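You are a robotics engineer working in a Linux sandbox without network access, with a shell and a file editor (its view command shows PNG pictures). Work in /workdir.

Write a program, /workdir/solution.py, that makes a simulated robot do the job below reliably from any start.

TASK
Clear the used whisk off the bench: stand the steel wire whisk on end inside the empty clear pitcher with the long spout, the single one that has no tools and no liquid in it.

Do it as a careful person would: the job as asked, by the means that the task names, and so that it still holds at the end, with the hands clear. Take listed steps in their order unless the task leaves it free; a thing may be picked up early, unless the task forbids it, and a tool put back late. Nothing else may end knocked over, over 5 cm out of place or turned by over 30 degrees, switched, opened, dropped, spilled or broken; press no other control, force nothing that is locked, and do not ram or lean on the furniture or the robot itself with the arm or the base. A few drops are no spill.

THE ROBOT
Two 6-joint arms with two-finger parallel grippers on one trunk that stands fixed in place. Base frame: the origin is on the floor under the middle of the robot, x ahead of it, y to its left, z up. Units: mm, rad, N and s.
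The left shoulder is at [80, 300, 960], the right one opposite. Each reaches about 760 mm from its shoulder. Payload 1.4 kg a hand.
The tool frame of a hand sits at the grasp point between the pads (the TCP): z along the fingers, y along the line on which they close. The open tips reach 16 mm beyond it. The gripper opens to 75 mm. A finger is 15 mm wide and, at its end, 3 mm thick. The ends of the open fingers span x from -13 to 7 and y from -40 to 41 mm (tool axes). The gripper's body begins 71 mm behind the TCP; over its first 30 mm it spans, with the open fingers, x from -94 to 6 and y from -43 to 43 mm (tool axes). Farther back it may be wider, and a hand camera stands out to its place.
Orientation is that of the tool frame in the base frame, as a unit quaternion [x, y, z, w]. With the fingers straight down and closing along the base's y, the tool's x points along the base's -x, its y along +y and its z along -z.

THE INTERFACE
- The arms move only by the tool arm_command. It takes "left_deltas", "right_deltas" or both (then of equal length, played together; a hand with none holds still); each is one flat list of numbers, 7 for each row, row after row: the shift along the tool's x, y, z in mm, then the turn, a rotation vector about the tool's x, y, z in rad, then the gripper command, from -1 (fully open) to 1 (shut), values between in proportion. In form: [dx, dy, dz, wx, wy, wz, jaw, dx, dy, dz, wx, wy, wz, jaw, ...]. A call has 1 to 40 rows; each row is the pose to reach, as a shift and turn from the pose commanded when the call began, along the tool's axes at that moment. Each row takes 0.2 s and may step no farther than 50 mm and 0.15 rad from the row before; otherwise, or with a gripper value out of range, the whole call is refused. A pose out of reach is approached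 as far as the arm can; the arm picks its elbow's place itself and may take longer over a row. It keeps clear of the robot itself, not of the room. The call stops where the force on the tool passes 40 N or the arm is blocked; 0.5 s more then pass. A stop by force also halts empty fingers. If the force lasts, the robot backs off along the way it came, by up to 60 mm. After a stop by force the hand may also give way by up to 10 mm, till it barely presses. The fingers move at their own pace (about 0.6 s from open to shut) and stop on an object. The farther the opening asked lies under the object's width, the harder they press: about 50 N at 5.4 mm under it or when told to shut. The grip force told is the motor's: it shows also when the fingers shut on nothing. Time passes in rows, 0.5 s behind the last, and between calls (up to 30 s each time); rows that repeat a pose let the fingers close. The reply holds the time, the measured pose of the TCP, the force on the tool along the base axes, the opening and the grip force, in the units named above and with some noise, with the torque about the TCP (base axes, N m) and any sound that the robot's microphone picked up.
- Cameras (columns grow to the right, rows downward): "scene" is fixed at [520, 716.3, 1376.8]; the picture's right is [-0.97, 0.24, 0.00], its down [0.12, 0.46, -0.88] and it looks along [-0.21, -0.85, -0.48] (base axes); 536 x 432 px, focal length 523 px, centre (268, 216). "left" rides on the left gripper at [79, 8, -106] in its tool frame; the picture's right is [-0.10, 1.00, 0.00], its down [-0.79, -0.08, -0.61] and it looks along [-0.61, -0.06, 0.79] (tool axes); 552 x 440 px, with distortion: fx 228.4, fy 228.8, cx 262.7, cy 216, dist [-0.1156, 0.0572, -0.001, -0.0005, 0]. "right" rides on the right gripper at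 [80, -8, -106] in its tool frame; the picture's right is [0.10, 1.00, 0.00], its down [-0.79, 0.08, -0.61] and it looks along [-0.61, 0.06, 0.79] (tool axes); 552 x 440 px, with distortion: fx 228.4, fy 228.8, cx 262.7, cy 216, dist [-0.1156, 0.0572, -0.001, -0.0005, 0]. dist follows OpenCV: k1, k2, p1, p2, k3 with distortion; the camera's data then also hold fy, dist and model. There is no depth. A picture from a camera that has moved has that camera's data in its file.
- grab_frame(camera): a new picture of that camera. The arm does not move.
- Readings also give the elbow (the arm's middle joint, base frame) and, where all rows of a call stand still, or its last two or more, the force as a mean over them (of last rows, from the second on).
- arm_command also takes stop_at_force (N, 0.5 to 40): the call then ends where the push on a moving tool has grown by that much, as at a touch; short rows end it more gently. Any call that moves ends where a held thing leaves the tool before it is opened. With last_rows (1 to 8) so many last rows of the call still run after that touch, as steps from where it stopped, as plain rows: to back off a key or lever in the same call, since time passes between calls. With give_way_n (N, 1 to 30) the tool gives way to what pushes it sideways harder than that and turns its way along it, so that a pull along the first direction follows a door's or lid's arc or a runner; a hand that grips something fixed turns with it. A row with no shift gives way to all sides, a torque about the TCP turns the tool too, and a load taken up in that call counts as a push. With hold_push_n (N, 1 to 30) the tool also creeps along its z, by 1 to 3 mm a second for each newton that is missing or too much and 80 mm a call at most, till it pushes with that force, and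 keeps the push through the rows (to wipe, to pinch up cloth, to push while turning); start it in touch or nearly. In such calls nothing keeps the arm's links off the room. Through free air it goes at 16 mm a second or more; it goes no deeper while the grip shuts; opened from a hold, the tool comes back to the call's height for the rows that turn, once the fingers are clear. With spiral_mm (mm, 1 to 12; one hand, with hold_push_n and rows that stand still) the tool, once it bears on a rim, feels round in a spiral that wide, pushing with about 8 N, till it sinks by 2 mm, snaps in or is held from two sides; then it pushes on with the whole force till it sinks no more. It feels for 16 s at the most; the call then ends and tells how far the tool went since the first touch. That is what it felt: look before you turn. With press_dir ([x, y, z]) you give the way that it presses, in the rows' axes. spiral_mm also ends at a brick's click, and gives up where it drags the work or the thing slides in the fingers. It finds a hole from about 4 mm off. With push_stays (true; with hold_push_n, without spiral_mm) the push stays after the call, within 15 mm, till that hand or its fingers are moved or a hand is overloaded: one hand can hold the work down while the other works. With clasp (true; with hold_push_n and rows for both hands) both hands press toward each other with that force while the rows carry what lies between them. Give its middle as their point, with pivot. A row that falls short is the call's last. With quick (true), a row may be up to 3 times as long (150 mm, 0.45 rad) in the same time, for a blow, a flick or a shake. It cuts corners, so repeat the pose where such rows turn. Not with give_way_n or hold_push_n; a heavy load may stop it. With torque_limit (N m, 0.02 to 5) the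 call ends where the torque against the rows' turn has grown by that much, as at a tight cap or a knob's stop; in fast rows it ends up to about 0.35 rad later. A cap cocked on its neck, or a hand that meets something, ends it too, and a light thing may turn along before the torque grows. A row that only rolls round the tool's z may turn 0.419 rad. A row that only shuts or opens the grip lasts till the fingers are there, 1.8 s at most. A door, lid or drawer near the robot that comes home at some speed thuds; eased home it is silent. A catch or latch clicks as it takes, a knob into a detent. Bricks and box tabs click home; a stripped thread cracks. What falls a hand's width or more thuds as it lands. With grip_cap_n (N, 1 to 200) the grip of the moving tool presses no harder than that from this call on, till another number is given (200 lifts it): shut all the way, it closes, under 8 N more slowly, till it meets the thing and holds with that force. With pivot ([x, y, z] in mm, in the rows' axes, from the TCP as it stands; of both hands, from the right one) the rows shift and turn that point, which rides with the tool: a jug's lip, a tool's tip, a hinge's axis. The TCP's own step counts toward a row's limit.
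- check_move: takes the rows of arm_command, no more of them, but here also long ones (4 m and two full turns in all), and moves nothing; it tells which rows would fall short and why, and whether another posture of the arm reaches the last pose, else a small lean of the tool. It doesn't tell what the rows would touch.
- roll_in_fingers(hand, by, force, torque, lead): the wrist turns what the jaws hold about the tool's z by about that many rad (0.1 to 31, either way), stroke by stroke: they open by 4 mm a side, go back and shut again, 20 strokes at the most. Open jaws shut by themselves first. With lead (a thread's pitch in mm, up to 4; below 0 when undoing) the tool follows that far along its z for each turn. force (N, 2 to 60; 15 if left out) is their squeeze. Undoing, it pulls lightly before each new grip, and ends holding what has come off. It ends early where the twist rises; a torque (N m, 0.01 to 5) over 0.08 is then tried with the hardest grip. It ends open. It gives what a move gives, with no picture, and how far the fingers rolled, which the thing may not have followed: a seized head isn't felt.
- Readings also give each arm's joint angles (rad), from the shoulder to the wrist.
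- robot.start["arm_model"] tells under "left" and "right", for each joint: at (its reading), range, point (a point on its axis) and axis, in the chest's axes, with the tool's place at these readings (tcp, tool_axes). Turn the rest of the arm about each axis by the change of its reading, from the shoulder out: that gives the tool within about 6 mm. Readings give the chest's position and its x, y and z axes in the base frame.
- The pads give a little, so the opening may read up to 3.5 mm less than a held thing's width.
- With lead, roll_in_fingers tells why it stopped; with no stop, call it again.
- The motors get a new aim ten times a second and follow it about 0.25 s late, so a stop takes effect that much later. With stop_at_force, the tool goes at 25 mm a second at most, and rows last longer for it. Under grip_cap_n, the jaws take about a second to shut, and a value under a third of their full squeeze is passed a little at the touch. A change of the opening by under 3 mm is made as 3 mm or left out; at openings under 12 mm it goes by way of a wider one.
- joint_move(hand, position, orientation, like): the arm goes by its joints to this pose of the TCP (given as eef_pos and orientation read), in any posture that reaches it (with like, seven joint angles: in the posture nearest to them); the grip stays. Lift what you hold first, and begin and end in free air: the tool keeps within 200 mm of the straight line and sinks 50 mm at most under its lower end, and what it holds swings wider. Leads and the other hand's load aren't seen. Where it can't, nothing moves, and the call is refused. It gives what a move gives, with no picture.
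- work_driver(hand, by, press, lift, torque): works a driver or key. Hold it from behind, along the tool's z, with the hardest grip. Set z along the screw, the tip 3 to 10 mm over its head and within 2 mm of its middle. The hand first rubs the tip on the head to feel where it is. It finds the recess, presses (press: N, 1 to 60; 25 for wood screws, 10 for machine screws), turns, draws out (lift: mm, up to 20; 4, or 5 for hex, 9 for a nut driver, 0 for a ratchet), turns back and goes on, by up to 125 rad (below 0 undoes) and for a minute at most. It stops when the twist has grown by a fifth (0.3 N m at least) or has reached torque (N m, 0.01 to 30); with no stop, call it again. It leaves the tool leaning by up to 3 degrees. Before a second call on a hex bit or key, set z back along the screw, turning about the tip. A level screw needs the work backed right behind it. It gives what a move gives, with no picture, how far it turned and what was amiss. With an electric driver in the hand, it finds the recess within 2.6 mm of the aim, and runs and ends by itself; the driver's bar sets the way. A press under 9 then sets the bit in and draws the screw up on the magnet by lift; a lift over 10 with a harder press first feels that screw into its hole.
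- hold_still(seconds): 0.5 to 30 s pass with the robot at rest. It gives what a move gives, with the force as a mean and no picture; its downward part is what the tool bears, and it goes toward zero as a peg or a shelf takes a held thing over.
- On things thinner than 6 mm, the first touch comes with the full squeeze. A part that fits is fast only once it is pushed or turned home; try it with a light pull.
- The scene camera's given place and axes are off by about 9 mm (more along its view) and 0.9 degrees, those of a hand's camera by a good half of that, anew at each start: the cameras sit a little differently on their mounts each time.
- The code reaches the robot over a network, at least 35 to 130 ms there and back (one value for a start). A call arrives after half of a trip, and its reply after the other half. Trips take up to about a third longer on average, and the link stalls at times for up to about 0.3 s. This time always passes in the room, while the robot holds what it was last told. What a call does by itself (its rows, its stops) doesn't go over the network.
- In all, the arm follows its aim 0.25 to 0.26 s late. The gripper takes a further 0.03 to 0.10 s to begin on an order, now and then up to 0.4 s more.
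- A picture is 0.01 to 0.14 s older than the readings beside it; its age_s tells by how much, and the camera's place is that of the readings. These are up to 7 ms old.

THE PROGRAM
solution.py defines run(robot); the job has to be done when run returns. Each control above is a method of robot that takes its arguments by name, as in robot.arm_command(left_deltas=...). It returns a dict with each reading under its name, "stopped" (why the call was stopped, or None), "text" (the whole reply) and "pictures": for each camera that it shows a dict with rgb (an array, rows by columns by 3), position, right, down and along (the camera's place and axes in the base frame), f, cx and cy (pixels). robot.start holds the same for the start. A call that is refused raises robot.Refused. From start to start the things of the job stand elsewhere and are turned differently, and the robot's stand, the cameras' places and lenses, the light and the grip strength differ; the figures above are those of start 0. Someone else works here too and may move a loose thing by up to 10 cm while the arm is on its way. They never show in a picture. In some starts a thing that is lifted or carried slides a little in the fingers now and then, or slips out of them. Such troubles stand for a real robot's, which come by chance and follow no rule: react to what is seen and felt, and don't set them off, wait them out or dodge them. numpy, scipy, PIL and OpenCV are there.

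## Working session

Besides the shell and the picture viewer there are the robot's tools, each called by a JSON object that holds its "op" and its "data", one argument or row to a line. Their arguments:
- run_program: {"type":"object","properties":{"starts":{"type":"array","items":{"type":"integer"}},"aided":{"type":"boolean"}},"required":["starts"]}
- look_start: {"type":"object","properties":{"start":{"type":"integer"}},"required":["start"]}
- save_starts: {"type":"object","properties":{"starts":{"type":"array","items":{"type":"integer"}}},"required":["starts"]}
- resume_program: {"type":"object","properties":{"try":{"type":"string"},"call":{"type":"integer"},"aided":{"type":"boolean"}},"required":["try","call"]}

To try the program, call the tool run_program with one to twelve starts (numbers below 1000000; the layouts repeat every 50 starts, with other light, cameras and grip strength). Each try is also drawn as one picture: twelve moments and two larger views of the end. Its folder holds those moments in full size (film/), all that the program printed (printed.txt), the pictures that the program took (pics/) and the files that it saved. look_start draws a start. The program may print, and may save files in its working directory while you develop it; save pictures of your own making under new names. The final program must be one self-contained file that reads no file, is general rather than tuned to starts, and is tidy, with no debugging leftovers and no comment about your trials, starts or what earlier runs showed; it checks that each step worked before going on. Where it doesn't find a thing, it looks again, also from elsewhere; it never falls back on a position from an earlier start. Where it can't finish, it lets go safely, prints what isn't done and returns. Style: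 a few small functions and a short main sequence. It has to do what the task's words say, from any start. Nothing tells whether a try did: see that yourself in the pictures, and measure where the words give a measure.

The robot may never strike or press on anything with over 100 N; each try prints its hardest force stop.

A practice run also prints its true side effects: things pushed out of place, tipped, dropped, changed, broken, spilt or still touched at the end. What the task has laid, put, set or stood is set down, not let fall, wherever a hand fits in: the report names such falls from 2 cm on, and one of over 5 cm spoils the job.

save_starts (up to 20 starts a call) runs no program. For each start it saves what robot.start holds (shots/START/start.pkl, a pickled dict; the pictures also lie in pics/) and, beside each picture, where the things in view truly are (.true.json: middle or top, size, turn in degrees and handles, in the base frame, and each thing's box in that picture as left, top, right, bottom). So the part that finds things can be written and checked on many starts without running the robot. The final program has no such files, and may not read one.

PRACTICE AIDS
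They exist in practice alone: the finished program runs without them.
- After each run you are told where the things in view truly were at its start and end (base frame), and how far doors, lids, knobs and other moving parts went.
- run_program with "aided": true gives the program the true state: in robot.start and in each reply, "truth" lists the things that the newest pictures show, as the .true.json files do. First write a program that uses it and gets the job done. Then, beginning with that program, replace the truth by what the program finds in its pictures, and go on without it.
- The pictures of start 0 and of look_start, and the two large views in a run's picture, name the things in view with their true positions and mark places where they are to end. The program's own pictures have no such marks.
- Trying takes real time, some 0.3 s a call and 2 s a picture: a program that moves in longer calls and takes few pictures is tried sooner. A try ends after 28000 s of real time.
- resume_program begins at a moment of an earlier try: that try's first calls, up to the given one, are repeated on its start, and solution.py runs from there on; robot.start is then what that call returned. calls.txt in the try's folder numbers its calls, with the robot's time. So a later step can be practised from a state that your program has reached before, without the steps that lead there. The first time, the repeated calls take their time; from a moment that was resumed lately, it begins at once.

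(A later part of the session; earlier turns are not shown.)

```bash
cd /workdir && cat src/a_geom.py src/b_cam.py src/c_plan.py
```

```text
"""Stand the wire whisk on its head in the empty long-spout pitcher.

One hand picks the whisk up by its handle and passes it to the other, which lowers it into
the pitcher while the free hand's camera watches.  Units: mm, rad, N; poses are 4x4 matrices.
"""
from collections import namedtuple

import cv2
import numpy as np
from numpy.linalg import inv
from scipy.optimize import differential_evolution
from scipy.spatial.transform import Rotation, Slerp

X, Y, Z = np.eye(3)
DEG = np.pi / 180
RNG = np.random.default_rng(0)

# ---------------------------------------------------------------- sizes of the things
BENCH = 900.0
WHISK_LENGTH, NECK, HANDLE_RADIUS = 233.0, 135.0, 7.0
# A whisk's frame sits at the tip of its head, z toward the handle.  Rows: z, radius.
HEAD = np.array([[0, 0], [1, 7], [5, 12], [12, 15.5], [25, 17], [45, 15.5], [70, 12], [100, 7], [NECK, 2.5]])
# A pitcher's frame sits under the middle of its floor, x toward the spout.
PITCHER_FLOOR, PITCHER_HEIGHT = 4.0, 148.0

# Things as balls (x, y, z, radius), to keep clear of.
WHISK_BALLS = np.array([[0, 0, z, r] for z, r in [(17, 18), (45, 18), (75, 15), (105, 12), (135, 12),
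                                                  (160, 12), (190, 12), (222, 12)]])
PITCHER_BALLS = np.array([[0, 0, 40, 52], [0, 0, 90, 58], [75, 0, 115, 32], [105, 0, 132, 20], [128, 0, 142, 10],
                          [-85, 0, 130, 20], [-97, 0, 95, 16], [-97, 0, 65, 16]]
                         + [[44 * np.cos(a), 44 * np.sin(a), 122, 23] for a in np.arange(8) * 45 * DEG])
HAND_BALLS = np.array([[-2, 29, 6, 11], [-2, -29, 6, 11], [-12, 34, -20, 19], [-12, -34, -20, 19],
                       [-18, 38, -50, 25], [-18, -38, -50, 25], [-62, 32, -62, 22], [-62, -32, -62, 22],
                       [-44, 0, -88, 45], [-44, 0, -130, 35], [30, 0, -114, 14], [60, 0, -114, 14],
                       [88, 0, -116, 20]])

# ---------------------------------------------------------------- the arms
SIDE = {"left": 1, "right": -1}
OTHER = {"left": "right", "right": "left"}
UPPER_ARM, FOREARM, FOREARM_BEND, FULL_STRETCH, WRIST = 264.0, 252.2, 0.2402, 514.0, 74.0
WRIST_TO_TCP = np.array([44.0, 0.0, 166.3])
JOINT_LOW = np.array([-1.5, -1.0, 0.5, -1.535, 0.035, -2.059])
JOINT_HIGH = np.array([1.5, 2.059, 2.7, 1.535, 3.106, 2.059])


def norm(v):
    return np.linalg.norm(v, axis=-1)


def unit(v):
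    return v / norm(v)[..., None]


def shift(offset):
    """Poses that only translate."""
    pose = np.tile(np.eye(4), np.shape(offset)[:-1] + (1, 1))
    pose[..., :3, 3] = offset
    return pose


def turn(axis, angle=1.0):
    """Poses that only rotate."""
    vector = np.asarray(angle)[..., None] * axis
    pose = shift(np.zeros(vector.shape))
    pose[..., :3, :3] = Rotation.from_rotvec(vector.reshape(-1, 3)).as_matrix().reshape(vector.shape + (3,))
    return pose


def place(pose, points):
    """Points given in a pose's own frame, in the outer frame."""
    return points @ np.swapaxes(pose[..., :3, :3], -1, -2) + pose[..., None, :3, 3]


def place_balls(pose, balls):
    centres = place(pose, balls[:, :3])
    return np.concatenate([centres, np.broadcast_to(balls[:, 3:], centres.shape[:-1] + (1,))], -1)


def origin(pose):
    return pose[..., :3, 3]


def bearing(direction):
    """The angle of directions as seen from above."""
    return np.arctan2(direction[..., 1], direction[..., 0])


def apart(pose, other):
    """Distance between two poses as seen from above."""
    return norm((origin(pose) - origin(other))[..., :2])


def angle_between(poses, others):
    return Rotation.from_matrix((inv(poses) @ others)[..., :3, :3]).magnitude()


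def links(hand, joints):
    """Poses of the elbow, the two wrist joints and the tool."""
    side, q = SIDE[hand], np.moveaxis(joints, -1, 0)
    shoulder = shift([60, 300 * side, 960]) @ turn(Z, -side * q[0]) @ shift(20 * X) @ turn(Y, q[1])
    elbow = shoulder @ shift(UPPER_ARM * Z) @ turn(Y, q[2] - FOREARM_BEND)
    pitch = elbow @ shift(FOREARM * Z) @ turn(Y, q[3] + FOREARM_BEND)
    yaw = pitch @ shift(WRIST * Z) @ turn(X, -side * (q[4] - np.pi / 2))
    return elbow, pitch, yaw, yaw @ turn(Z, -side * q[5]) @ shift(WRIST_TO_TCP)


def solve(hand, tool):
    """Joint angles for tool poses, and their slack to the limits in rad or 200 mm of stretch (below 0: none)."""
    side = SIDE[hand]
    wrist = place(tool, -WRIST_TO_TCP[None])[..., 0, :] - [60, 300 * side, 960]
    heading = bearing(wrist)
    m = turn(Z, -heading) @ tool
    pitch = (np.arctan2(m[..., 0, 2], m[..., 2, 2]) + 0.5) % (2 * np.pi) - 0.5
    out = norm(wrist[..., :2]) - 20 - WRIST * np.sin(pitch)
    up = wrist[..., 2] - WRIST * np.cos(pitch)
    bend = np.arccos(np.clip((out ** 2 + up ** 2 - UPPER_ARM ** 2 - FOREARM ** 2) / (2 * UPPER_ARM * FOREARM), -1, 1))
    lift = np.arctan2(out, up) - np.arctan2(FOREARM * np.sin(bend), UPPER_ARM + FOREARM * np.cos(bend))
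    joints = np.stack([-side * heading, lift, bend + FOREARM_BEND, pitch - lift - bend - FOREARM_BEND,
                       np.pi / 2 + side * np.arcsin(np.clip(m[..., 1, 2], -1, 1)),
                       -side * np.arctan2(m[..., 1, 0], m[..., 1, 1])], -1)
    stretch = (FULL_STRETCH - np.hypot(out, up)) / 200
    return joints, np.minimum(np.minimum(joints - JOINT_LOW, JOINT_HIGH - joints).min(-1), stretch)


def arm_balls(hand, joints, held=None):
    """An arm as balls; held is the whisk's pose in the tool's frame, if it is to be counted in."""
    elbow, pitch, yaw, tool = links(hand, joints)
    parts = [place_balls(tool, HAND_BALLS),
             place_balls(yaw, np.array([[0, 0, 0, 42], [-65, 0, -5, 42]])),
             place_balls(pitch, np.array([[0, 0, 0, 45]])),
             place_balls(elbow, np.array([[0, 0, z, 40] for z in (0, 60, 120, 180)]))]
    if held is not None:
        parts.append(place_balls(tool @ held, WHISK_BALLS))
    return np.concatenate(parts, -2)


def gap(balls, others):
    """Least distance between two sets of balls."""
    a, b = balls[..., :, None, :], others[..., None, :, :]
    return (norm(a[..., :3] - b[..., :3]) - a[..., 3] - b[..., 3]).min((-1, -2))


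def over_bench(balls):
    return (balls[..., 2] - balls[..., 3]).min(-1) - BENCH


# ---------------------------------------------------------------- cameras
def camera_pose(picture):
    pose = shift(np.asarray(picture["position"], float))
    pose[:3, :3] = np.transpose([picture["right"], picture["down"], picture["along"]])
    return pose


def pixels(picture, seen):
    """Where points given in the camera's frame lie in its picture."""
    depth = np.maximum(seen[..., 2], 1e-3)
    x, y = np.clip(seen[..., 0] / depth, -3, 3), np.clip(seen[..., 1] / depth, -3, 3)
    k1, k2, p1, p2 = (float(k) for k in picture.get("dist", np.zeros(4))[:4])
    r2 = x * x + y * y
    gain = 1 + r2 * (k1 + k2 * r2)
    return np.stack([picture["cx"] + picture["f"] * (x * gain + 2 * p1 * x * y + p2 * (r2 + 2 * x * x)),
                     picture["cy"] + picture.get("fy", picture["f"]) * (y * gain + 2 * p2 * x * y + p1 * (r2 + 2 * y * y))],
                    -1)


# ---------------------------------------------------------------- planning
PICK_ALONG, PASS_ALONG = 154.0, 206.0   # where on the whisk the two hands grip
ASIDE = np.array([85.0, 0.0, 195.0])    # where the whisk's tip waits, from the pitcher toward the shoulder
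HOVER = np.array([0.0, 0.0, 188.0])     # where it is before it goes in
LEAN = 13 * DEG                         # the lean it is left with
SLANTS = np.array([10, 19, 28]) * DEG   # how far the second hand's fingers may point toward the head
BACK = shift(-70 * Z)                   # from a grip to where the fingers are clear of it
BARRED = 1000.0                         # the cost of what must not be
# A lying whisk, in a frame on the bench under its middle.
LYING = shift(12 * Z) @ turn(Z, np.pi) @ turn(Y, -np.pi / 2 - 0.042) @ shift(-WHISK_LENGTH / 2 * Z)


class Setback(Exception):
    """A step did not work out."""


def search(cost, bounds, first=4000, count=600, rounds=8, step=None):
    """The cheapest parameters within bounds and their cost: ever fewer samples go on, in ever smaller steps."""
    def rate(samples):
        parts = np.array_split(samples.reshape(-1, len(low)), samples[..., 0].size // 1000 + 1)
        return np.concatenate([cost(*part.T) for part in parts]).reshape(samples.shape[:-1])

    low, high = np.array(bounds, float).T
    step = 0.03 * (high - low) if step is None else np.array(step)
    pool = RNG.uniform(low, high, (first, len(low)))
    costs = rate(pool)
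    for done in np.linspace(0, 1, rounds):
        keep = np.argsort(costs)[:int(np.ceil((count / 15) ** (1 - done)))]
        moves = 0.15 ** done * step * RNG.standard_cauchy((len(keep), count // len(keep), len(low)))
        tries = np.clip(pool[keep, None] + moves, low, high)
        tries, costs = np.concatenate([pool[keep, None], tries], 1), np.c_[costs[keep], rate(tries)]
        pool, costs = tries[np.arange(len(keep)), costs.argmin(1)], costs.min(1)
    return pool[0], costs[0]


def polish(cost, rough, margin):
    """The cheapest parameters within a margin of rough ones, and their cost."""
    result = differential_evolution(lambda p: cost(*p), np.c_[rough - margin, rough + margin], x0=rough, maxiter=50,
                                    strategy="currenttobest1bin", recombination=0.9, tol=0, polish=False, rng=RNG,
                                    vectorized=True, updating="deferred")
    return result.x, result.fun


def plan(cost, bounds, purpose, **options):
    found, price = search(cost, bounds, **options)
    if price >= BARRED:
        raise Setback(f"no clear pose within reach {purpose}")
    return found


def want(value, least, enough):
    """A cost that is 0 for a value that is enough, 1 at its least and barred below that."""
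    short = (enough - value) / (enough - least)
    return np.where(short > 1, BARRED * short, np.maximum(short, 0) ** 2)


def vectors(*columns):
    return np.stack(np.broadcast_arrays(*columns), -1)


def grip_pose(along, slant, side):
    """Tool poses in the whisk's frame, with the fingers coming from its +x.

    along: where on its axis; slant: how far the fingers point toward the head;
    side: above 0 with the hand's camera toward the head, else toward the handle's end.
    """
    return shift(along * Z) @ turn(Y, -np.pi / 2 - slant) @ turn(Z, np.pi * (side > 0))


def passing_grip(slant):
    """The second hand's grip, with the handle deep between its fingers."""
    return grip_pose(PASS_ALONG, slant, 1) @ shift(11 * Z)


def over(tool):
    """Where a hand waits before it goes down to a grip on the bench."""
    return shift(25 * Z) @ tool @ shift(-45 * Z)


def plan_pick(hand, whisk, obstacles):
    """The tool pose with which a hand best takes the lying whisk by its handle, and what that costs."""
    def tools(slant, lean, side):
        tool = whisk @ turn(Z, lean) @ grip_pose(PICK_ALONG, slant, side)
        tips = place(tool, np.array([[x, y, 16] for x in (-8, 5) for y in (-10, 10)]))
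        return tool @ shift(((tips[..., 2].min(-1) - BENCH) / -tool[..., 2, 2])[..., None] * Z)

    def cost(slant, lean, side):
        tool = tools(slant, lean, side)
        joints, slack = solve(hand, np.stack([tool, over(tool)]))
        camera_low = -slant * np.sign(side)
        return ((lean / DEG / 10) ** 2 + (slant / DEG / 25) ** 2 + want(camera_low, -28 * DEG, -20 * DEG)
                + 4 * want(slack.min(0), 0, 0.15) + 15 * want(gap(arm_balls(hand, joints), obstacles).min(0), 5, 50)
                + (side > 0) * 2 * np.maximum(slant / DEG / 20 + 0.5, 0))

    found, price = search(cost, [(-42 * DEG, 42 * DEG), (-42 * DEG, 42 * DEG), (-1, 1)], first=1500, count=200)
    return tools(*found), price


def plan_lay(hand, held, middle, obstacles):
    """A tool pose that lays the held whisk on the free part of the bench, where both hands reach it."""
    def whisks(y, yaw, spin):
        return shift(vectors(middle, y, BENCH)) @ turn(Z, yaw) @ LYING @ turn(Z, spin)

    def cost(y, yaw, spin):
        tool = whisks(y, yaw, spin) @ inv(held)
        joints, slack = solve(hand, np.stack([tool, over(tool)]))
        room = gap(arm_balls(hand, joints, held), obstacles).min(0)
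        return (4 * want(slack.min(0), 0, 0.15) + 15 * want(room, 10, 80) + 10 * want(-tool[..., 2, 2], 0.6, 1)
                + (tool[..., 2, 1] / 0.15) ** 2 + ((y - 50) / 100) ** 2)

    return whisks(*plan(cost, [(-250, 350), (-4, 4), (-4, 4)], "to lay the whisk down")) @ inv(held)


def plan_pass(giver, held, pitcher, middle, obstacles):
    """Tool poses of the giver and the taker for passing the whisk, low over the free part of the bench.

    The taker's camera is to see the handle from ahead of the giver's fingers, against the wall or the bench's top.
    """
    taker = OTHER[giver]
    back = np.stack([np.eye(4), BACK])[:, None]
    inserts = [min(plan_insert(taker, inv(passing_grip(slant)), pitcher)[1], 20) for slant in SLANTS]

    def tools(x, y, z, heading, pitch, roll, round_whisk, slant):
        give = shift(vectors(x, y * SIDE[giver], z)) @ turn(Z, heading * SIDE[giver]) @ turn(Y, pitch) @ turn(Z, roll)
        return give, give @ held @ turn(Z, round_whisk) @ passing_grip(slant)

    def cost(*parameters):
        give, take = tools(*parameters)
        (q_give, slack_give), (q_take, slack_take) = solve(giver, give @ back), solve(taker, take @ back)
        price = 6 * want(np.minimum(slack_give, slack_take).min(0), 0.05, 0.3)
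        ok = price < BARRED
        giving, taking = arm_balls(giver, q_give[0, ok]), arm_balls(taker, q_take[:, ok])
        whisk = place_balls(give[ok] @ held, WHISK_BALLS)
        both = np.concatenate([giving, *taking, whisk], -2)
        below = whisk * [1, 1, 0, 1] + [0, 0, BENCH + 80, 0]
        price[ok] += (8 * want(gap(both, obstacles), 30, 100) + 8 * want(over_bench(both), 30, 60)
                      + 12 * want(gap(giving, taking[0]), 5, 30) + 6 * want(gap(below, obstacles), 0, 80)
                      + (whisk[:, 4, 2] - BENCH) / 100 + np.abs(whisk[:, 4, 0] - middle) / 40)
        sight = (take @ turn(Y, -18 * DEG))[:, :3, 2]
        return (price + 3 * BARRED * ~ok + 6 * want(np.abs(sight[:, 2] + 0.05), -0.01, 0.6)
                + 5 * want(-(sight * give[:, :3, 2]).sum(-1), -1.01, 0) + np.interp(parameters[-1], SLANTS, inserts))

    return tools(*plan(cost, [(450, 660), (-160, 240), (980, 1200), (-1.8, 0.4), (1.2, 2.9), (-2.5, 2.5), (-4, 4),
                              SLANTS[::2]], "to pass the whisk", first=70000, count=2000, rounds=10))


def plan_insert(hand, held, pitcher):
    """Poses of the whisk beside the pitcher, over it and on its floor, leaning away from the spout; their cost."""
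    homeward = bearing(place(inv(pitcher), np.array([[60, 300 * SIDE[hand], 0]]))[0])

    def whisks(toward, spin, entry):
        above = [turn(Z, homeward) @ shift(tip) @ turn(Y, entry) @ turn(Z, spin - homeward) for tip in (ASIDE, HOVER)]
        down = turn(Z, toward) @ shift(10 * X + PITCHER_FLOOR * Z) @ turn(Y, LEAN) @ turn(Z, spin - toward)
        return pitcher @ np.stack([*above, down])

    def cost(toward, spin, entry):
        joints, slack = solve(hand, whisks(toward, spin, entry) @ inv(held))
        room = gap(arm_balls(hand, joints[-1]), place_balls(pitcher, PITCHER_BALLS))
        return (6 * want(slack.min(0), 0.04, 0.3) + 6 * want(room, 5, 40) + ((toward - np.pi) / DEG / 70) ** 2
                + (entry / DEG / 25) ** 2 + (joints[..., 4] - np.pi / 2).mean(0) ** 2)

    found, price = search(cost, [(90 * DEG, 270 * DEG), (-4, 4), (0, 30 * DEG)], first=1500, count=200)
    return whisks(*found), price


def plan_route(hand, start, goal, held, obstacles):
    """Joint angles to go through from start to goal, bent away from the direct way as far as needed."""
    t = np.linspace(0, 1, 21)[:, None, None]

    def routes(*detour):
        early, late = vectors(*detour[:6]), vectors(*detour[6:])
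        return start + t * (goal - start) + 3 * t * (1 - t) * ((1 - t) * early + t * late)

    def cost(*detour):
        joints = routes(*detour)
        balls = arm_balls(hand, joints, held)
        room = np.minimum(gap(balls, obstacles), over_bench(balls))
        wanted = np.minimum(55, np.minimum(room[0] + 200 * t[..., 0], room[-1] + 200 * (1 - t[..., 0])))
        slack = np.minimum(joints - JOINT_LOW, JOINT_HIGH - joints).min(-1)
        return (norm(np.diff(balls[..., :3], axis=0)).mean(-1).sum(0) / 30 + np.maximum(wanted - room, 0).max(0)
                + want(room.min(0) - np.minimum(room[[0, -1]].min(0) - 5, 15), 0, 5)
                + want(slack.min(0) - np.minimum(slack[[0, -1]].min(0) - 0.01, 0.03), 0, 0.01))

    direct = np.zeros((12, 1))
    if cost(*direct)[0] > norm(np.diff(arm_balls(hand, routes(*direct), held)[..., :3], axis=0)).mean(-1).sum() / 30 + 4:
        direct = plan(cost, [(-1, 1)] * 12, "on the way", first=200, count=60, rounds=6)
    return routes(*direct)[:, 0]


def plan_view(arm, points, obstacles, eyes):
    """A tool pose from which the hand's camera sees the points beside its fingers, from above and unlike other eyes."""
    rows, columns = arm.picture["rgb"].shape[:2]
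    middle = points.mean(0)

    def cameras(heading, rise, distance, roll, nod, pan):
        return (shift(middle) @ turn(Z, heading) @ turn(Y, np.pi / 2 + rise) @ shift(-distance[..., None] * Z)
                @ turn(Z, roll - np.pi / 2) @ turn(X, -nod) @ turn(Y, pan))

    def cost(heading, rise, distance, *turns):
        camera = cameras(heading, rise, distance, *turns)
        joints, slack = solve(arm.hand, camera @ inv(arm.mount))
        balls = arm_balls(arm.hand, joints)
        u, v = np.moveaxis(pixels(arm.picture, place(inv(camera), points)), -1, 0)
        inside = np.minimum.reduce([u, columns - u, v, rows - v, np.maximum(185 - v, np.abs(u - columns / 2) - 190)])
        again = sum(np.exp(8 * (unit(origin(camera) - middle) @ unit(eye - middle) - 1)) for eye in eyes)
        return (distance / 100 - 3 * np.sin(rise) + 3 * again + 3 * want(inside.min(-1), 0, 45) + want(slack, 0.05, 0.2)
                + 3 * want(np.minimum(gap(balls, obstacles), over_bench(balls) - 110), 35, 80)
                + 0.15 * norm(joints - arm.joints))

    bounds = [(-2.2, 2.2), (0.4, 1.5), (240, 600), (1.2, 5.1), (0, 0.7), (-0.6, 0.6)]
    return cameras(*plan(cost, bounds, "to look from", first=8000, count=600)) @ inv(arm.mount)
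```

```bash
cd /workdir && cat src/d_see.py src/e_arm.py
```

```text
# ---------------------------------------------------------------- seeing
def line(corners, count):
    """Points at even distances along a chain of straight pieces."""
    corners = np.array(corners, float)
    way = np.r_[0, np.cumsum(norm(np.diff(corners, axis=0)))]
    return np.stack([np.interp(np.linspace(0, way[-1], count), way, column) for column in corners.T], -1)


def blur(image, sigma):
    return cv2.GaussianBlur(image, (0, 0), sigma)


def box(*ranges):
    return np.stack(np.meshgrid(*ranges), -1).reshape(-1, 3).astype(float)


def across_whisk(first, count, parts, beyond=0):
    """Rows of points across a whisk from a height on: at parts of its radius, and beyond that by some mm."""
    points = box(0, parts, np.linspace(first, 229, count))
    radius = np.where(points[:, 2] < NECK, np.interp(points[:, 2], *HEAD.T), HANDLE_RADIUS)
    points[:, 1] *= radius + beyond
    return points[np.argsort(points[:, 2], kind="stable")]


# The pitcher's lines: rim with the spout, foot, wall and hooked handle.
HALF_RIM = np.array([[-58, 0, 134], [-55, 20, 134], [-45, 38, 134], [-29, 51, 134], [-10, 59, 134], [15, 59, 134],
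                     [36, 51, 134], [51, 40, 134], [64, 31, 136], [80, 24.5, 138], [103, 18, 143], [123, 11, 147],
                     [131, 6, 148], [134, 0, 148]])
RIM = line(np.r_[HALF_RIM, HALF_RIM[-2::-1] * [1, -1, 1]], 48)
FOOT = place(turn(Z, np.linspace(0, 2 * np.pi, 20)), np.array([[40, 0, 3]]))[:, 0]
WALL = line([[40, 0, 3], [60, 0, 134]], 11)
HOOK = line([[-60, 8, 133], [-87, 8, 132], [-97, 8, 123], [-100, 8, 62]], 9)

# The whisk's lines, seen from its x.
WIRE = line([[0, side * r, z] for side in (-1, 1) for z, r in HEAD[::side]], 33)
HANDLE = line([[0, 4.5, NECK], [0, 7, NECK + 5], [0, 7, 229], [0, 4.5, 233], [0, -4.5, 233], [0, -7, 229],
               [0, -7, NECK + 5], [0, -4.5, NECK], [0, 4.5, NECK]], 33)
ROOTS = line([[0, 7, 100], [0, 2.5, NECK]], 8)
BEYOND = line([[0, 7, WHISK_LENGTH + 2], [0, 7, WHISK_LENGTH + 20]], 5)

# Points in and round the whisk for far views, for near views, and on either side of its neck.
INSIDE = across_whisk(5, 21, (-0.6, 0, 0.6))
BESIDE = np.r_[across_whisk(5, 11, (-1, 1), 10), box(0, (-5, 0, 5), (-10, WHISK_LENGTH + 10))]
CORE = across_whisk(85, 19, (-0.8, -0.3, 0.3, 0.8))
AURA = np.r_[across_whisk(85, 19, (-1, 1), 4.5), across_whisk(85, 19, (-1, 1), 9), box(0, (-5, 0, 5), (239, 244, 250))]
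BUNDLE, COLLAR = box(0, (-1, 0, 1), np.linspace(112, 133, 6)), box(0, (-3, 0, 3), np.linspace(139, 160, 6))


def edge_field(rgb):
    """For each pixel the doubled direction of the edge there, about as long for faint edges as for strong ones."""
    colours = rgb.astype(np.float32)
    image = blur(np.dstack([colours.mean(2), 1.5 * (colours[..., 2] - colours[..., :2].mean(2))]), 0.8)
    down, right = np.gradient(image, axis=(0, 1))
    energy = (right ** 2 + down ** 2).sum(2)
    around = blur(energy, 3)
    scale = (around + blur(energy, 1)) / 2 + 2 * max(np.percentile(around, 25), 0.1)
    return np.dstack([(down ** 2 - right ** 2).sum(2), -2 * (right * down).sum(2)]) / scale[..., None]


def darkness(rgb):
    """How much darker each pixel is than the bright ground near it, from 0 to 1."""
    grey = blur(rgb.astype(np.float32).mean(2), 1.2)
    ground = blur(cv2.morphologyEx(grey, cv2.MORPH_CLOSE, np.ones((41, 41))), 4)
    return 1 - grey / np.maximum(ground, 0.7 * np.percentile(grey, 80))


def detail(rgb):
    """How much fine detail there is round each pixel, from 0 to 1; soft shadows have none."""
    grey = np.log(rgb.astype(np.float32).mean(2) + 20)
    fine = blur(np.abs(blur(grey, 1) - blur(grey, 2.2)), 1.5)
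    return fine / (fine + 3 * np.percentile(fine, 25) + 0.002)


def sample(image, spots, outside=0):
    spots = spots.reshape(-1, *spots.shape[-2:]).astype(np.float32)
    return cv2.remap(image, spots, None, cv2.INTER_LINEAR, borderValue=outside)


def follows(field, lines):
    """How surely lines in a picture follow its edges: about 0 by chance, 1 for long lines on clear edges."""
    steps = np.concatenate([np.diff(spots, axis=-2) for spots in lines], -2)
    found = sample(field, np.concatenate([spots[..., 1:, :] for spots in lines], -2) - steps / 2)
    (across, down), lengths = np.moveaxis(steps, -1, 0), norm(steps) + 1e-6
    agreement = (found[..., 0] * (across ** 2 - down ** 2) + found[..., 1] * 2 * across * down) / lengths
    return agreement.sum(-1) / np.sqrt(lengths.sum(-1) * np.maximum(lengths.sum(-1), 450))


def toward_camera(seen):
    """The same poses, turned about their z till their x points to the camera."""
    return seen @ turn(Z, bearing(origin(inv(seen))))


# A thing's pose on the bench, its pose in the camera's frame, and how well it matches there.
Sighting = namedtuple("Sighting", "pose seen score")


class View:
    """A picture, with a camera that may truly be turned a little about a pivot."""

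    def __init__(self, name, picture, pivot=None):
        self.name, self.picture, self.rgb, self.camera = name, picture, picture["rgb"], camera_pose(picture)
        self.eye = origin(self.camera)
        self.pivot, self.doubt = (self.eye, 0.8 * DEG) if pivot is None else (pivot, 4 * DEG)
        edges = edge_field(self.rgb)
        self.edges = [blur(edges, sigma) - blur(edges, 8) for sigma in (2.0, 0.8)]
        self.darkness, self.detail = darkness(self.rgb), detail(self.rgb)

    def spots(self, seen, points):
        return pixels(self.picture, place(seen, points))

    def on_bench(self, height, x, y, yaw, nod, roll):
        """A thing's pose on the bench and in the camera's frame, if the camera is off by nod and roll."""
        ray = unit(vectors(x, y, BENCH + height) - self.eye)
        error = turn(np.asarray(nod)[..., None] * unit(np.cross(Z, ray)) + np.asarray(roll)[..., None] * ray)
        camera = shift(self.pivot) @ error @ shift(-self.pivot) @ self.camera
        ray = (error[..., :3, :3] @ ray[..., None])[..., 0]
        reach = (BENCH + height - origin(camera)[..., 2:]) / np.minimum(ray[..., 2:], -0.1)
        pose = shift(origin(camera) + reach * ray - height * Z) @ turn(Z, yaw)
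        return pose, inv(camera) @ pose

    def find(self, thing, area, turned=None):
        """The pose on the bench at which a thing matches best within an area, about as it is turned if that is known."""
        def cost(sharp, x, y, yaw, nod, roll):
            pose, seen = self.on_bench(thing.height, x, y, yaw, nod, roll)
            outside = norm(origin(pose)[:, :2] - np.clip(origin(pose)[:, :2], *area.T))
            return 0.012 * (nod ** 2 + roll ** 2) / self.doubt ** 2 + outside / 200 - thing.match(self, seen, sharp)

        first = int(np.diff(area).prod() / 40) + 2000
        step = np.array([2, 2, 0.1, self.doubt / 3, self.doubt / 3])
        errors = [(-2.8 * self.doubt, 2.8 * self.doubt)] * 2
        yaws = np.arange(4)[:, None] * np.pi / 2 + [0, 1.7] if turned is None else [(turned - 0.25, turned + 0.25)] * 4
        rough = sorted((search(lambda *p: cost(False, *p), [*area, yaw, *errors], first, first // 8 + 150, 10, step)
                        for yaw in yaws), key=lambda result: result[1])
        found, price = min((polish(lambda *p: cost(True, *p), start, np.array([12, 12, 0.15, self.doubt, self.doubt]))
                            for start, _ in rough[:2]), key=lambda result: result[1])
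        return Sighting(*self.on_bench(thing.height, *found), -price)

    def pitcher_match(self, seen, sharp):
        eye, facing = origin(inv(seen)), toward_camera(seen)
        half = np.arccos(np.clip((40 + 0.15 * eye[..., 2]) / norm(eye[..., :2]), -1, 1))
        return follows(self.edges[sharp], [self.spots(facing @ turn(Z, side * half), WALL) for side in (-1, 1)]
                       + [self.spots(seen, points) for points in (RIM, FOOT, HOOK, HOOK * [1, -1, 1])])

    def shading(self, facing, parts, plainly_dark):
        """Whether so many sevenths of a whisk, from its tip on, are half dark and have plain ground round them."""
        beside = BESIDE[BESIDE[:, 2] < parts * WHISK_LENGTH / 6]
        ground = np.abs(sample(self.darkness, self.spots(facing, beside), outside=0.3)).mean(-1)
        dark = sample(self.darkness, self.spots(facing, INSIDE[:9 * parts])).reshape(-1, parts, 9).mean(-1)
        return np.interp(dark, [0, plainly_dark, 0.4, 0.7], [0, 1, 1, -1]).mean(-1) - 3 * ground

    def whisk_match(self, seen, sharp):
        facing = toward_camera(seen)
        lines = [self.spots(facing, points) for points in (WIRE, WIRE * [1, 0.4, 1], HANDLE)]
        return 0.5 * self.shading(facing, 7, 0.2) + follows(self.edges[sharp], lines)

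    def head_match(self, seen, sharp):
        facing = toward_camera(seen)
        lines = [self.spots(facing, WIRE * [1, part, 1]) for part in (1, 1, 0.4)]
        return 0.3 * self.shading(facing, 4, 0.1) + follows(self.edges[sharp], lines)

    def lying_match(self, seen, sharp):
        return self.whisk_match(seen @ LYING, sharp)

    def handle_match(self, seen, sharp):
        """The outline of the handle, which does not go on beyond its end, and of the wires next to it."""
        facing = toward_camera(seen)
        lines = [self.spots(facing, points) for points in (HANDLE, ROOTS, ROOTS * [1, -1, 1], BEYOND, BEYOND * [1, -1, 1])]
        return follows(self.edges[sharp], lines[:3]) - 0.4 * follows(self.edges[sharp], lines[3:])

    def near_match(self, seen, sharp):
        """From close by, where it may run out of the picture: a whisk's fine detail, its dark neck and its outline."""
        facing = toward_camera(seen)
        core, aura, bundle, collar, *lines = (np.maximum(self.spots(facing, points), 1)
                                              for points in (CORE, AURA, BUNDLE, COLLAR, HANDLE, WIRE))
        dark, light = (np.minimum(sample(self.darkness, spots), 0.5).mean(-1) for spots in (bundle, collar))
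        return (sample(self.detail, core).mean(-1) - sample(self.detail, aura).mean(-1) + 0.3 * (dark - light)
                + 0.8 * follows(self.edges[sharp], lines))

    def since(self, earlier):
        """A view of only what has become darker since an earlier one from the same place."""
        now, then = (blur(view.rgb.astype(np.float32).mean(2), 0.7) + 12 for view in (self, earlier))
        ratio = now / then
        change = 230 * np.minimum(ratio / np.median(ratio[then > np.median(then)]), 1)
        return View(self.name, {**self.picture, "rgb": np.dstack([change] * 3)})


# How a thing is recognised, the height of its middle, the corners round it, and the scores that are fair and sure.
Thing = namedtuple("Thing", "name match height corners fair sure")
PITCHER = Thing("pitcher", View.pitcher_match, 70, box((-85, 110), (-60, 60), (0, PITCHER_HEIGHT)), 0.35, 0.52)
WHISK = Thing("whisk", View.lying_match, 12, box((-140, 140), (-50, 50), 0), 0.48, 0.57)


def around(pose, distance):
    return origin(pose)[:2, None] + [-distance, distance]


def refit(guess, along, sightings, slack, tilt):
    """A whisk's pose near a guess, and how well it matches.

    sightings: pairs of a match and the pose of the guess's outer frame in that camera's frame.
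    The guess may be off by slack at the point along its axis, and by tilt about that point.
    """
    def poses(x, y, z, about_x, about_y):
        return guess @ shift(vectors(x, y, z + along)) @ turn(vectors(about_x, about_y, 0)) @ shift(-along * Z)

    def cost(sharp, *parameters):
        return (0.01 * norm(vectors(*parameters) / doubt) ** 2
                - sum(match(frame @ poses(*parameters), sharp) for match, frame in sightings))

    doubt = np.r_[slack * np.ones(3), tilt, tilt]
    rough, _ = search(lambda *p: cost(False, *p), np.c_[-3 * doubt, 3 * doubt], 8000, 1500, 10, doubt / 6)
    found, price = polish(lambda *p: cost(True, *p), rough, doubt)
    return poses(*found), -price


# ---------------------------------------------------------------- moving
class Arm:
    """One arm: its readings, the pose it was last told, and the whisk's pose in its hand if it holds it."""

    def __init__(self, robot, hand):
        self.robot, self.hand = robot, hand
        self.read(robot.start)
        self.aim, self.opening, self.held = self.pose, 75.0, None
        self.picture = robot.start["pictures"][hand]
        self.mount = inv(self.pose) @ camera_pose(self.picture)
        self.home = shift([290, 250 * SIDE[hand], 1140]) @ turn(Z, -15 * DEG * SIDE[hand]) @ turn(Y, 148 * DEG)
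        self.way_out = shift([-20, 0, max(BENCH + 110 - origin(self.pose)[2], 0)]) @ self.pose

    def read(self, reply):
        self.pose = shift(np.array(reply[self.hand + "_eef_pos"], float))
        self.pose[:3, :3] = Rotation.from_quat(reply[self.hand + "_orientation"]).as_matrix()
        self.joints = np.delete(reply[self.hand + "_joint angles"], 2)
        self.width = reply[self.hand + "_width"]

    def grips_handle(self):
        return 8 < self.width < 19

    def balls(self):
        return arm_balls(self.hand, self.joints, self.held)

    def play(self, poses, openings, **options):
        """Send rows; a stop on the way or the loss of the whisk is a setback."""
        for first in range(0, len(poses), 40):
            rows, widths = inv(self.aim) @ poses[first:first + 40], openings[first:first + 40]
            table = np.c_[origin(rows), Rotation.from_matrix(rows[:, :3, :3]).as_rotvec(), 1 - 2 * widths / 75]
            reply = self.robot.arm_command(**{self.hand + "_deltas": table.ravel().tolist()}, **options)
            self.read(reply)
            fell_short = reply["stopped"] or "out of reach" in reply["text"]
            self.aim, self.opening = self.pose if fell_short else self.aim @ rows[-1], widths[-1]
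            if self.held is not None and not self.grips_handle():
                self.held = None
                raise Setback(f"the whisk left the {self.hand} hand")
            if reply["stopped"]:
                raise Setback(f"the {self.hand} arm stopped: {reply['stopped']}")

    def set_jaw(self, *openings, **options):
        widths = np.array(openings + openings[-1:] * 2, float)
        self.play(np.tile(self.aim, (len(widths), 1, 1)), widths, **options)

    def follow(self, poses, step):
        """Go through closely spaced poses, at most a step in each row."""
        poses = np.concatenate([self.aim[None], poses])
        lengths = np.maximum(norm(np.diff(origin(poses), axis=0)) / step, angle_between(poses[:-1], poses[1:]) / 0.13)
        way = np.r_[0, np.cumsum(lengths + 1e-9)]
        marks = np.linspace(0, way[-1], int(np.ceil(way[-1])) + 1)[1:]
        rows = shift(np.stack([np.interp(marks, way, column) for column in origin(poses).T], -1))
        rows[:, :3, :3] = Slerp(way, Rotation.from_matrix(poses[:, :3, :3]))(marks).as_matrix()
        self.play(rows, np.full(len(rows), self.opening))

    def go(self, pose):
        self.follow(pose[None], 25)

    def go_exactly(self, pose):
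        """Straight to a pose, making up for the distance at which the soft joints come to rest."""
        self.go(pose)
        for _ in range(2):
            miss = origin(pose) - origin(self.pose)
            if norm(miss) > 45:
                raise Setback(f"the {self.hand} arm did not get to where it was sent")
            if norm(miss) > 3:
                self.go(shift(miss) @ self.aim)

    def travel(self, pose, obstacles):
        """To a pose by the joints, round the obstacles."""
        route = plan_route(self.hand, solve(self.hand, self.aim)[0], solve(self.hand, pose)[0], self.held, obstacles)
        self.follow(links(self.hand, route[1:])[-1], 40)

    def move_in(self, pose):
        """Straight to a pose among things, keeping the way out in mind."""
        if self.way_out is None:
            self.way_out = self.aim
        self.go_exactly(pose)

    def move_out(self):
        if self.way_out is not None:
            self.go(self.way_out)
            self.way_out = None

    def touch_down(self, limit):
        """Creep down till the tool no longer follows, and stay in light touch."""
        for _ in range(int(limit / 6)):
            before = origin(self.pose)[2]
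            self.go(shift(-6 * Z) @ self.aim)
            if before - origin(self.pose)[2] < 2.2 and origin(self.pose)[2] - origin(self.aim)[2] > 9:
                return self.go(shift(6 * Z) @ self.aim)
        raise Setback(f"the {self.hand} hand felt nothing under it")

    def let_go(self, way_out):
        """Open slowly, with the way out in mind."""
        self.held, self.way_out = None, way_out
        self.set_jaw(14, 17, 20, 24, 30, 40, 55)

    def park(self, obstacles):
        """Go home, by an absolute move in the end if the rows have drifted."""
        if not np.allclose(self.aim, self.home, atol=1e-3):
            self.travel(self.home, obstacles)
        if norm(origin(self.pose) - origin(self.home)) > 18 or angle_between(self.pose, self.home) > 5 * DEG:
            self.read(self.robot.joint_move(hand=self.hand, position=origin(self.home).tolist(),
                                            orientation=Rotation.from_matrix(self.home[:3, :3]).as_quat().tolist(),
                                            like=np.insert(solve(self.hand, self.home)[0], 2, 0).tolist()))
            self.aim = self.home
```

```bash
cd /workdir && cat src/f_job.py
```

```text
# ---------------------------------------------------------------- the job
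FRONT_OF_BENCH = np.array([[330.0, 780.0], [-420.0, 560.0]])
NOTHING = np.empty((0, 4))
ATTEMPTS = 12


class Job:
    """The robot and what it knows of the bench."""

    def __init__(self, robot):
        self.robot, self.arms = robot, [Arm(robot, hand) for hand in SIDE]
        self.pitcher = None
        self.middle = 540.0   # the x of a free strip of the bench, between its edge and the things at its back
        self.before = None    # the fixed camera's view of the empty pitcher
        self.delivered = False  # whether the whisk may be in the pitcher
        self.standing = NOTHING  # the part of it that then stands out

    def partner(self, arm):
        return self.arms[arm is self.arms[0]]

    def things(self):
        """What stands on the bench, as balls."""
        back = np.array([[self.middle + 310, y, BENCH + 100, 110] for y in range(-600, 601, 100)])
        return back if self.pitcher is None else np.r_[back, place_balls(self.pitcher, PITCHER_BALLS), self.standing]

    def obstacles(self, arm):
        return np.r_[self.things(), self.partner(arm).balls()]

    def park(self, *arms):
        for arm in arms:
            arm.park(self.obstacles(arm))

    def look(self, camera):
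        pivots = {arm.hand: origin(arm.pose) for arm in self.arms}
        return View(camera, self.robot.grab_frame(camera=camera)["pictures"][camera], pivots.get(camera))

    def look_at(self, arm, points, eyes, also_avoid=NOTHING):
        """A near view of some points by a hand."""
        arm.travel(plan_view(arm, points, np.r_[self.obstacles(arm), also_avoid], eyes), self.obstacles(arm))
        arm.set_jaw(arm.opening)
        return self.look(arm.hand)

    def look_near(self, points, eyes):
        """The same, by the hand on that side of the bench."""
        arm = self.arms[int(points[:, 1].mean() < 0)]
        self.park(self.partner(arm))
        return self.look_at(arm, points, eyes)

    def follow_pitcher(self):
        """Keep the pitcher's place up to date where the fixed camera shows it."""
        view = self.look("scene")
        found = view.find(PITCHER, around(self.pitcher, 130))
        if found.score > PITCHER.sure and apart(found.pose, self.pitcher) > 15:
            self.pitcher, self.before = found.pose, view
        return view


def leads(job, thing, views):
    """Where a thing may be: by the views at hand, best first, then by views of each part of the bench."""
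    yield from sorted((view.find(thing, FRONT_OF_BENCH) for view in views), key=lambda lead: -lead.score)
    for y in (120, -120, 350, -300):
        yield job.look_near(box((job.middle - 100, job.middle + 60), (y - 120, y + 120), BENCH), []).find(thing, FRONT_OF_BENCH)


def locate(job, thing, views):
    """A thing's pose on the bench, once a near view bears out an earlier one."""
    for lead in leads(job, thing, views):
        eyes = []
        while lead.score > thing.fair and len(eyes) < (3 if lead.score > thing.sure else 1):
            view = job.look_near(place(lead.pose, thing.corners), eyes)
            near = view.find(thing, around(lead.pose, 130))
            agree = apart(near.pose, lead.pose) < 60 and angle_between(near.pose, lead.pose) < 25 * DEG
            if agree and near.score > thing.fair and max(near.score, lead.score) > thing.sure:
                return near.pose
            lead = near if near.score > thing.sure else lead
            eyes.append(view.eye)
    raise Setback(f"the {thing.name} is not to be seen on the bench")


def survey(job):
    """Find the pitcher; gives the pose of the lying whisk."""
    views = [job.look(camera) for camera in ("scene", *SIDE)]
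    found = views[0].find(PITCHER, FRONT_OF_BENCH)
    job.pitcher = found.pose if found.score > PITCHER.sure else locate(job, PITCHER, views)
    job.middle = max(job.middle, origin(job.pitcher)[0])
    whisk = locate(job, WHISK, views)
    job.before, job.delivered, job.standing = views[0], False, NOTHING
    return whisk @ LYING


def go_over(job, arm, whisk):
    """Bring a hand over the lying whisk; gives the whisk's pose in the grip that is to follow."""
    tool, cost = plan_pick(arm.hand, whisk, job.obstacles(arm))
    if cost >= BARRED:
        raise Setback("no clear pose within reach to pick the whisk up")
    arm.opening = 60.0
    arm.travel(over(tool), job.obstacles(arm))
    return inv(tool) @ whisk


def aim_at_handle(job, arm, whisk):
    """The tool pose for gripping the lying whisk, by views from just above it, and the whisk's pose in that grip."""
    held = go_over(job, arm, whisk)
    for _ in range(4):
        view = job.look(arm.hand)
        fitted, score = refit(whisk, PICK_ALONG, [(view.near_match, inv(view.camera))], (8, 15, 15), 5 * DEG)
        if score < 0.5:
            break
        was, now = (shift(place(pose, PICK_ALONG * Z[None])[0] * [1, 1, 0]) @ turn(Z, bearing(pose[:3, 2]))
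                    for pose in (whisk, fitted))
        whisk = now @ inv(was) @ whisk
        tool = whisk @ inv(held)
        if solve(arm.hand, np.stack([tool, over(tool)]))[1].min() < -0.03:
            held = go_over(job, arm, whisk)
        else:
            arm.go_exactly(over(tool))
            if apart(was, now) < 15:
                return tool, held
    raise Setback("the whisk's handle is not under the hand")


def close_on_bench(arm):
    """Shut the fingers by stages along the bench's top, lifting them where they catch on its edge."""
    for opening in (44, 32, 22):
        arm.touch_down(60)
        for _ in range(8):
            arm.set_jaw(opening, opening, grip_cap_n=15)
            if arm.width < opening + 4:
                break
            arm.go(shift(4 * Z) @ arm.aim)
    arm.touch_down(60)
    arm.set_jaw(10, 0, 0, grip_cap_n=200)


def pick_up(job, whisk):
    """Take the whisk with the hand whose partner can stand it in the pitcher."""
    def price(arm):
        insert = plan_insert(OTHER[arm.hand], inv(passing_grip(SLANTS[0])), job.pitcher)[1]
        return plan_pick(arm.hand, whisk, job.things())[1] + min(insert, BARRED / 2)

    job.follow_pitcher()
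    arm = min(job.arms, key=price)
    job.park(job.partner(arm))
    tool, held = aim_at_handle(job, arm, whisk)
    arm.move_in(shift((20 + 22 * abs(tool[2, 1])) * Z) @ tool)
    close_on_bench(arm)
    if not arm.grips_handle():
        raise Setback("the fingers did not shut on the whisk's handle")
    arm.held = held
    arm.go(shift(45 * Z) @ arm.aim)
    arm.move_out()
    return arm


def sight_handle(job, taker, guess, grip):
    """The pose of the whisk in the other hand that is best borne out by looks on the way to it."""
    whisk, fits = guess, []
    for stop in ([0, -10, -80], [0, 10, -65], [0, 0, -45], [10, -8, -55], [-10, 8, -50]):
        taker.move_in(whisk @ grip @ shift(np.array(stop)))
        view = job.look(taker.hand)
        fits.append(refit(guess, 190, [(view.handle_match, inv(view.camera))], 19, 6.5 * DEG))
        poses, scores = map(np.array, zip(*fits))
        grips = origin(poses @ grip)
        support = np.exp(-(norm(grips[:, None] - grips) / 14) ** 2) @ scores
        whisk = poses[support.argmax()] if support.max() > 0.3 else guess
        if len(fits) > 2 and support.max() > 0.75:
            return whisk
    raise Setback("the whisk's handle is not in front of the other hand")


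def hand_over(job, giver):
    """Pass the whisk to the other hand, which grips it near the handle's end."""
    job.follow_pitcher()
    taker = job.partner(giver)
    give, take = plan_pass(giver.hand, giver.held, job.pitcher, job.middle, job.things())
    grip = inv(give @ giver.held) @ take
    giver.travel(give, job.obstacles(giver))
    guess = giver.pose @ giver.held
    taker.opening = 72.0
    taker.travel(guess @ grip @ shift(-80 * Z), job.obstacles(taker))
    take = sight_handle(job, taker, guess, grip) @ grip
    for deeper in (0, 14):
        taker.move_in(take @ shift(deeper * Z))
        taker.set_jaw(30, 0, 0, grip_cap_n=200)
        if taker.grips_handle():
            taker.held, taker.way_out = inv(grip), None
            giver.let_go(giver.aim @ BACK)
            giver.move_out()
            return taker
        taker.set_jaw(72, 72)
    raise Setback("the other hand did not get hold of the whisk")


def insertion(job, holder):
    """The whisk's poses beside the pitcher, over it and in it."""
    poses, cost = plan_insert(holder.hand, holder.held, job.pitcher)
    if cost >= BARRED:
        raise Setback("no clear pose within reach to stand the whisk in the pitcher")
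    return poses


def watch_hover(job, holder, eyes):
    """Bring the whisk over the pitcher while the fixed camera and the free hand, from a new place, look on.

    Gives for each camera its views before and after.
    """
    watcher = job.partner(holder)
    job.park(watcher)
    scene = job.follow_pitcher()
    poses = insertion(job, holder)
    aside, hover, down = poses @ inv(holder.held)
    job.delivered = True
    holder.travel(aside, job.obstacles(holder))
    points = np.r_[place(job.pitcher, PITCHER.corners * [0.7, 1, 1]), place(poses[1], 150 * Z[None])]
    swept = arm_balls(holder.hand, solve(holder.hand, np.stack([hover, down]))[0], holder.held).reshape(-1, 4)
    earlier = [job.look_at(watcher, points, [scene.eye, origin(hover), *eyes], swept), job.follow_pitcher()]
    eyes.append(earlier[0].eye)
    holder.go_exactly(hover)
    return [(before, job.look(before.name)) for before in earlier]


def sight_head(job, holder, views):
    """For the cameras that show the pitcher: where they show it, and their sightings of the head in the tool's frame."""
    places, sightings = {}, {}
    for before, view in views:
        found = view.find(PITCHER, around(job.pitcher, 110), bearing(job.pitcher[:3, 0]))
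        if found.score > PITCHER.fair:
            places[view.name] = found.pose
            tool = found.seen @ inv(found.pose) @ shift(origin(found.pose) - origin(job.pitcher)) @ holder.pose
            whisk = tool @ holder.held
            if abs(unit(origin(whisk)) @ whisk[:3, 2]) < np.cos(25 * DEG):
                sightings[tuple(view.eye.round())] = view.since(before).head_match, tool
    return places, sightings


def line_up(job, holder):
    """Put the whisk right over the pitcher's mouth, by views from two sides unless only one is to be had."""
    gripped, pitcher, eyes, sightings = holder.held, job.pitcher, [], {}
    for views_wanted in (2, 2, 2, 2, 1, 1):
        places, fresh = sight_head(job, holder, watch_hover(job, holder, eyes))
        if apart(pitcher, job.pitcher) > 30:
            holder.held, pitcher, sightings = gripped, job.pitcher, {}
        if not fresh:
            continue
        sightings.update(fresh)
        held, _ = refit(gripped, 170, sightings.values(), 15, 7 * DEG)
        agreeing = {eye for eye, (match, tool) in sightings.items() if match(tool @ held[None], True)[0] > 0.33}
        if agreeing & fresh.keys():
            holder.held, whisk = held, holder.pose @ held
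            _, hover, down = insertion(job, holder)
            if len(agreeing) >= views_wanted and apart(whisk, hover) < 40 and angle_between(whisk, hover) < 25 * DEG:
                holder.go_exactly(hover @ inv(held))
                return down, places
    raise Setback("the whisk is not seen over the pitcher's mouth")


def lower_whisk(job, holder, down, places):
    """Lower the whisk till it bears on the pitcher's floor."""
    holder.move_in(shift(35 * Z) @ down @ inv(holder.held))
    holder.touch_down(96)
    if origin(holder.pose @ holder.held)[2] > BENCH + 50:
        raise Setback("the whisk met something above the pitcher's floor")
    for camera, pose in places.items():
        found = job.look(camera).find(PITCHER, around(pose, 130))
        if found.score > PITCHER.sure and apart(found.pose, pose) > 35:
            raise Setback("the pitcher is no longer where it was")


def leave_whisk(job, holder, down):
    """Open the hand, make room for the handle to lean on the rim, and draw the fingers back level."""
    job.standing = place_balls(down, np.array([[0, 0, z, 35] for z in (160, 210)]))
    beside = holder.aim @ shift(22 * (unit(down[:2, 2]) @ holder.aim[:2, 1]) * Y)
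    holder.let_go(shift(-85 * unit(beside[:3, 2] * [1, 1, 0])) @ beside)
    holder.set_jaw(75)
    holder.go(beside)
    holder.move_out()


def whisk_stands(job):
    """Whether the fixed camera shows that a whisk has come to stand in the pitcher."""
    view = job.look("scene")
    seen, change = view.find(PITCHER, around(job.pitcher, 130)).seen, view.since(job.before)

    def cost(toward, lean, x, y):
        return -change.whisk_match(seen @ turn(Z, toward) @ shift(vectors(x, y, PITCHER_FLOOR)) @ turn(Y, lean), True)

    return search(cost, [(-4, 4), (8 * DEG, 38 * DEG), (-28, 28), (-18, 18)], first=6000, count=900)[1] < -0.38


def lay_down(job, arm):
    job.delivered = False
    job.park(job.partner(arm))
    tool = plan_lay(arm.hand, arm.held, job.middle, job.obstacles(arm))
    arm.travel(over(tool), job.obstacles(arm))
    arm.move_in(shift(25 * Z) @ tool)
    arm.touch_down(72)
    arm.let_go(over(tool))
    arm.move_out()


def step_back(job):
    """Take the hands out from among the things; a whisk that is still held goes back on the bench."""
    for arm in job.arms:
        if arm.held is None and arm.opening < 55:
            arm.set_jaw(55)
        arm.move_out()
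    for arm in job.arms:
        if arm.held is not None:
            lay_down(job, arm)


def attempt(job):
    holder = hand_over(job, pick_up(job, survey(job)))
    down, places = line_up(job, holder)
    lower_whisk(job, holder, down, places)
    leave_whisk(job, holder, down)


def run(robot):
    job = Job(robot)
    for attempts_left in range(ATTEMPTS, -1, -1):
        try:
            step_back(job)
            job.park(*job.arms)
            if job.delivered and whisk_stands(job):
                print("The whisk stands in the pitcher.")
                return
            if attempts_left:
                attempt(job)
        except (Setback, robot.Refused) as trouble:
            print("Setback:", trouble)
    print("Not done: the whisk is not seen standing in the pitcher.")
```

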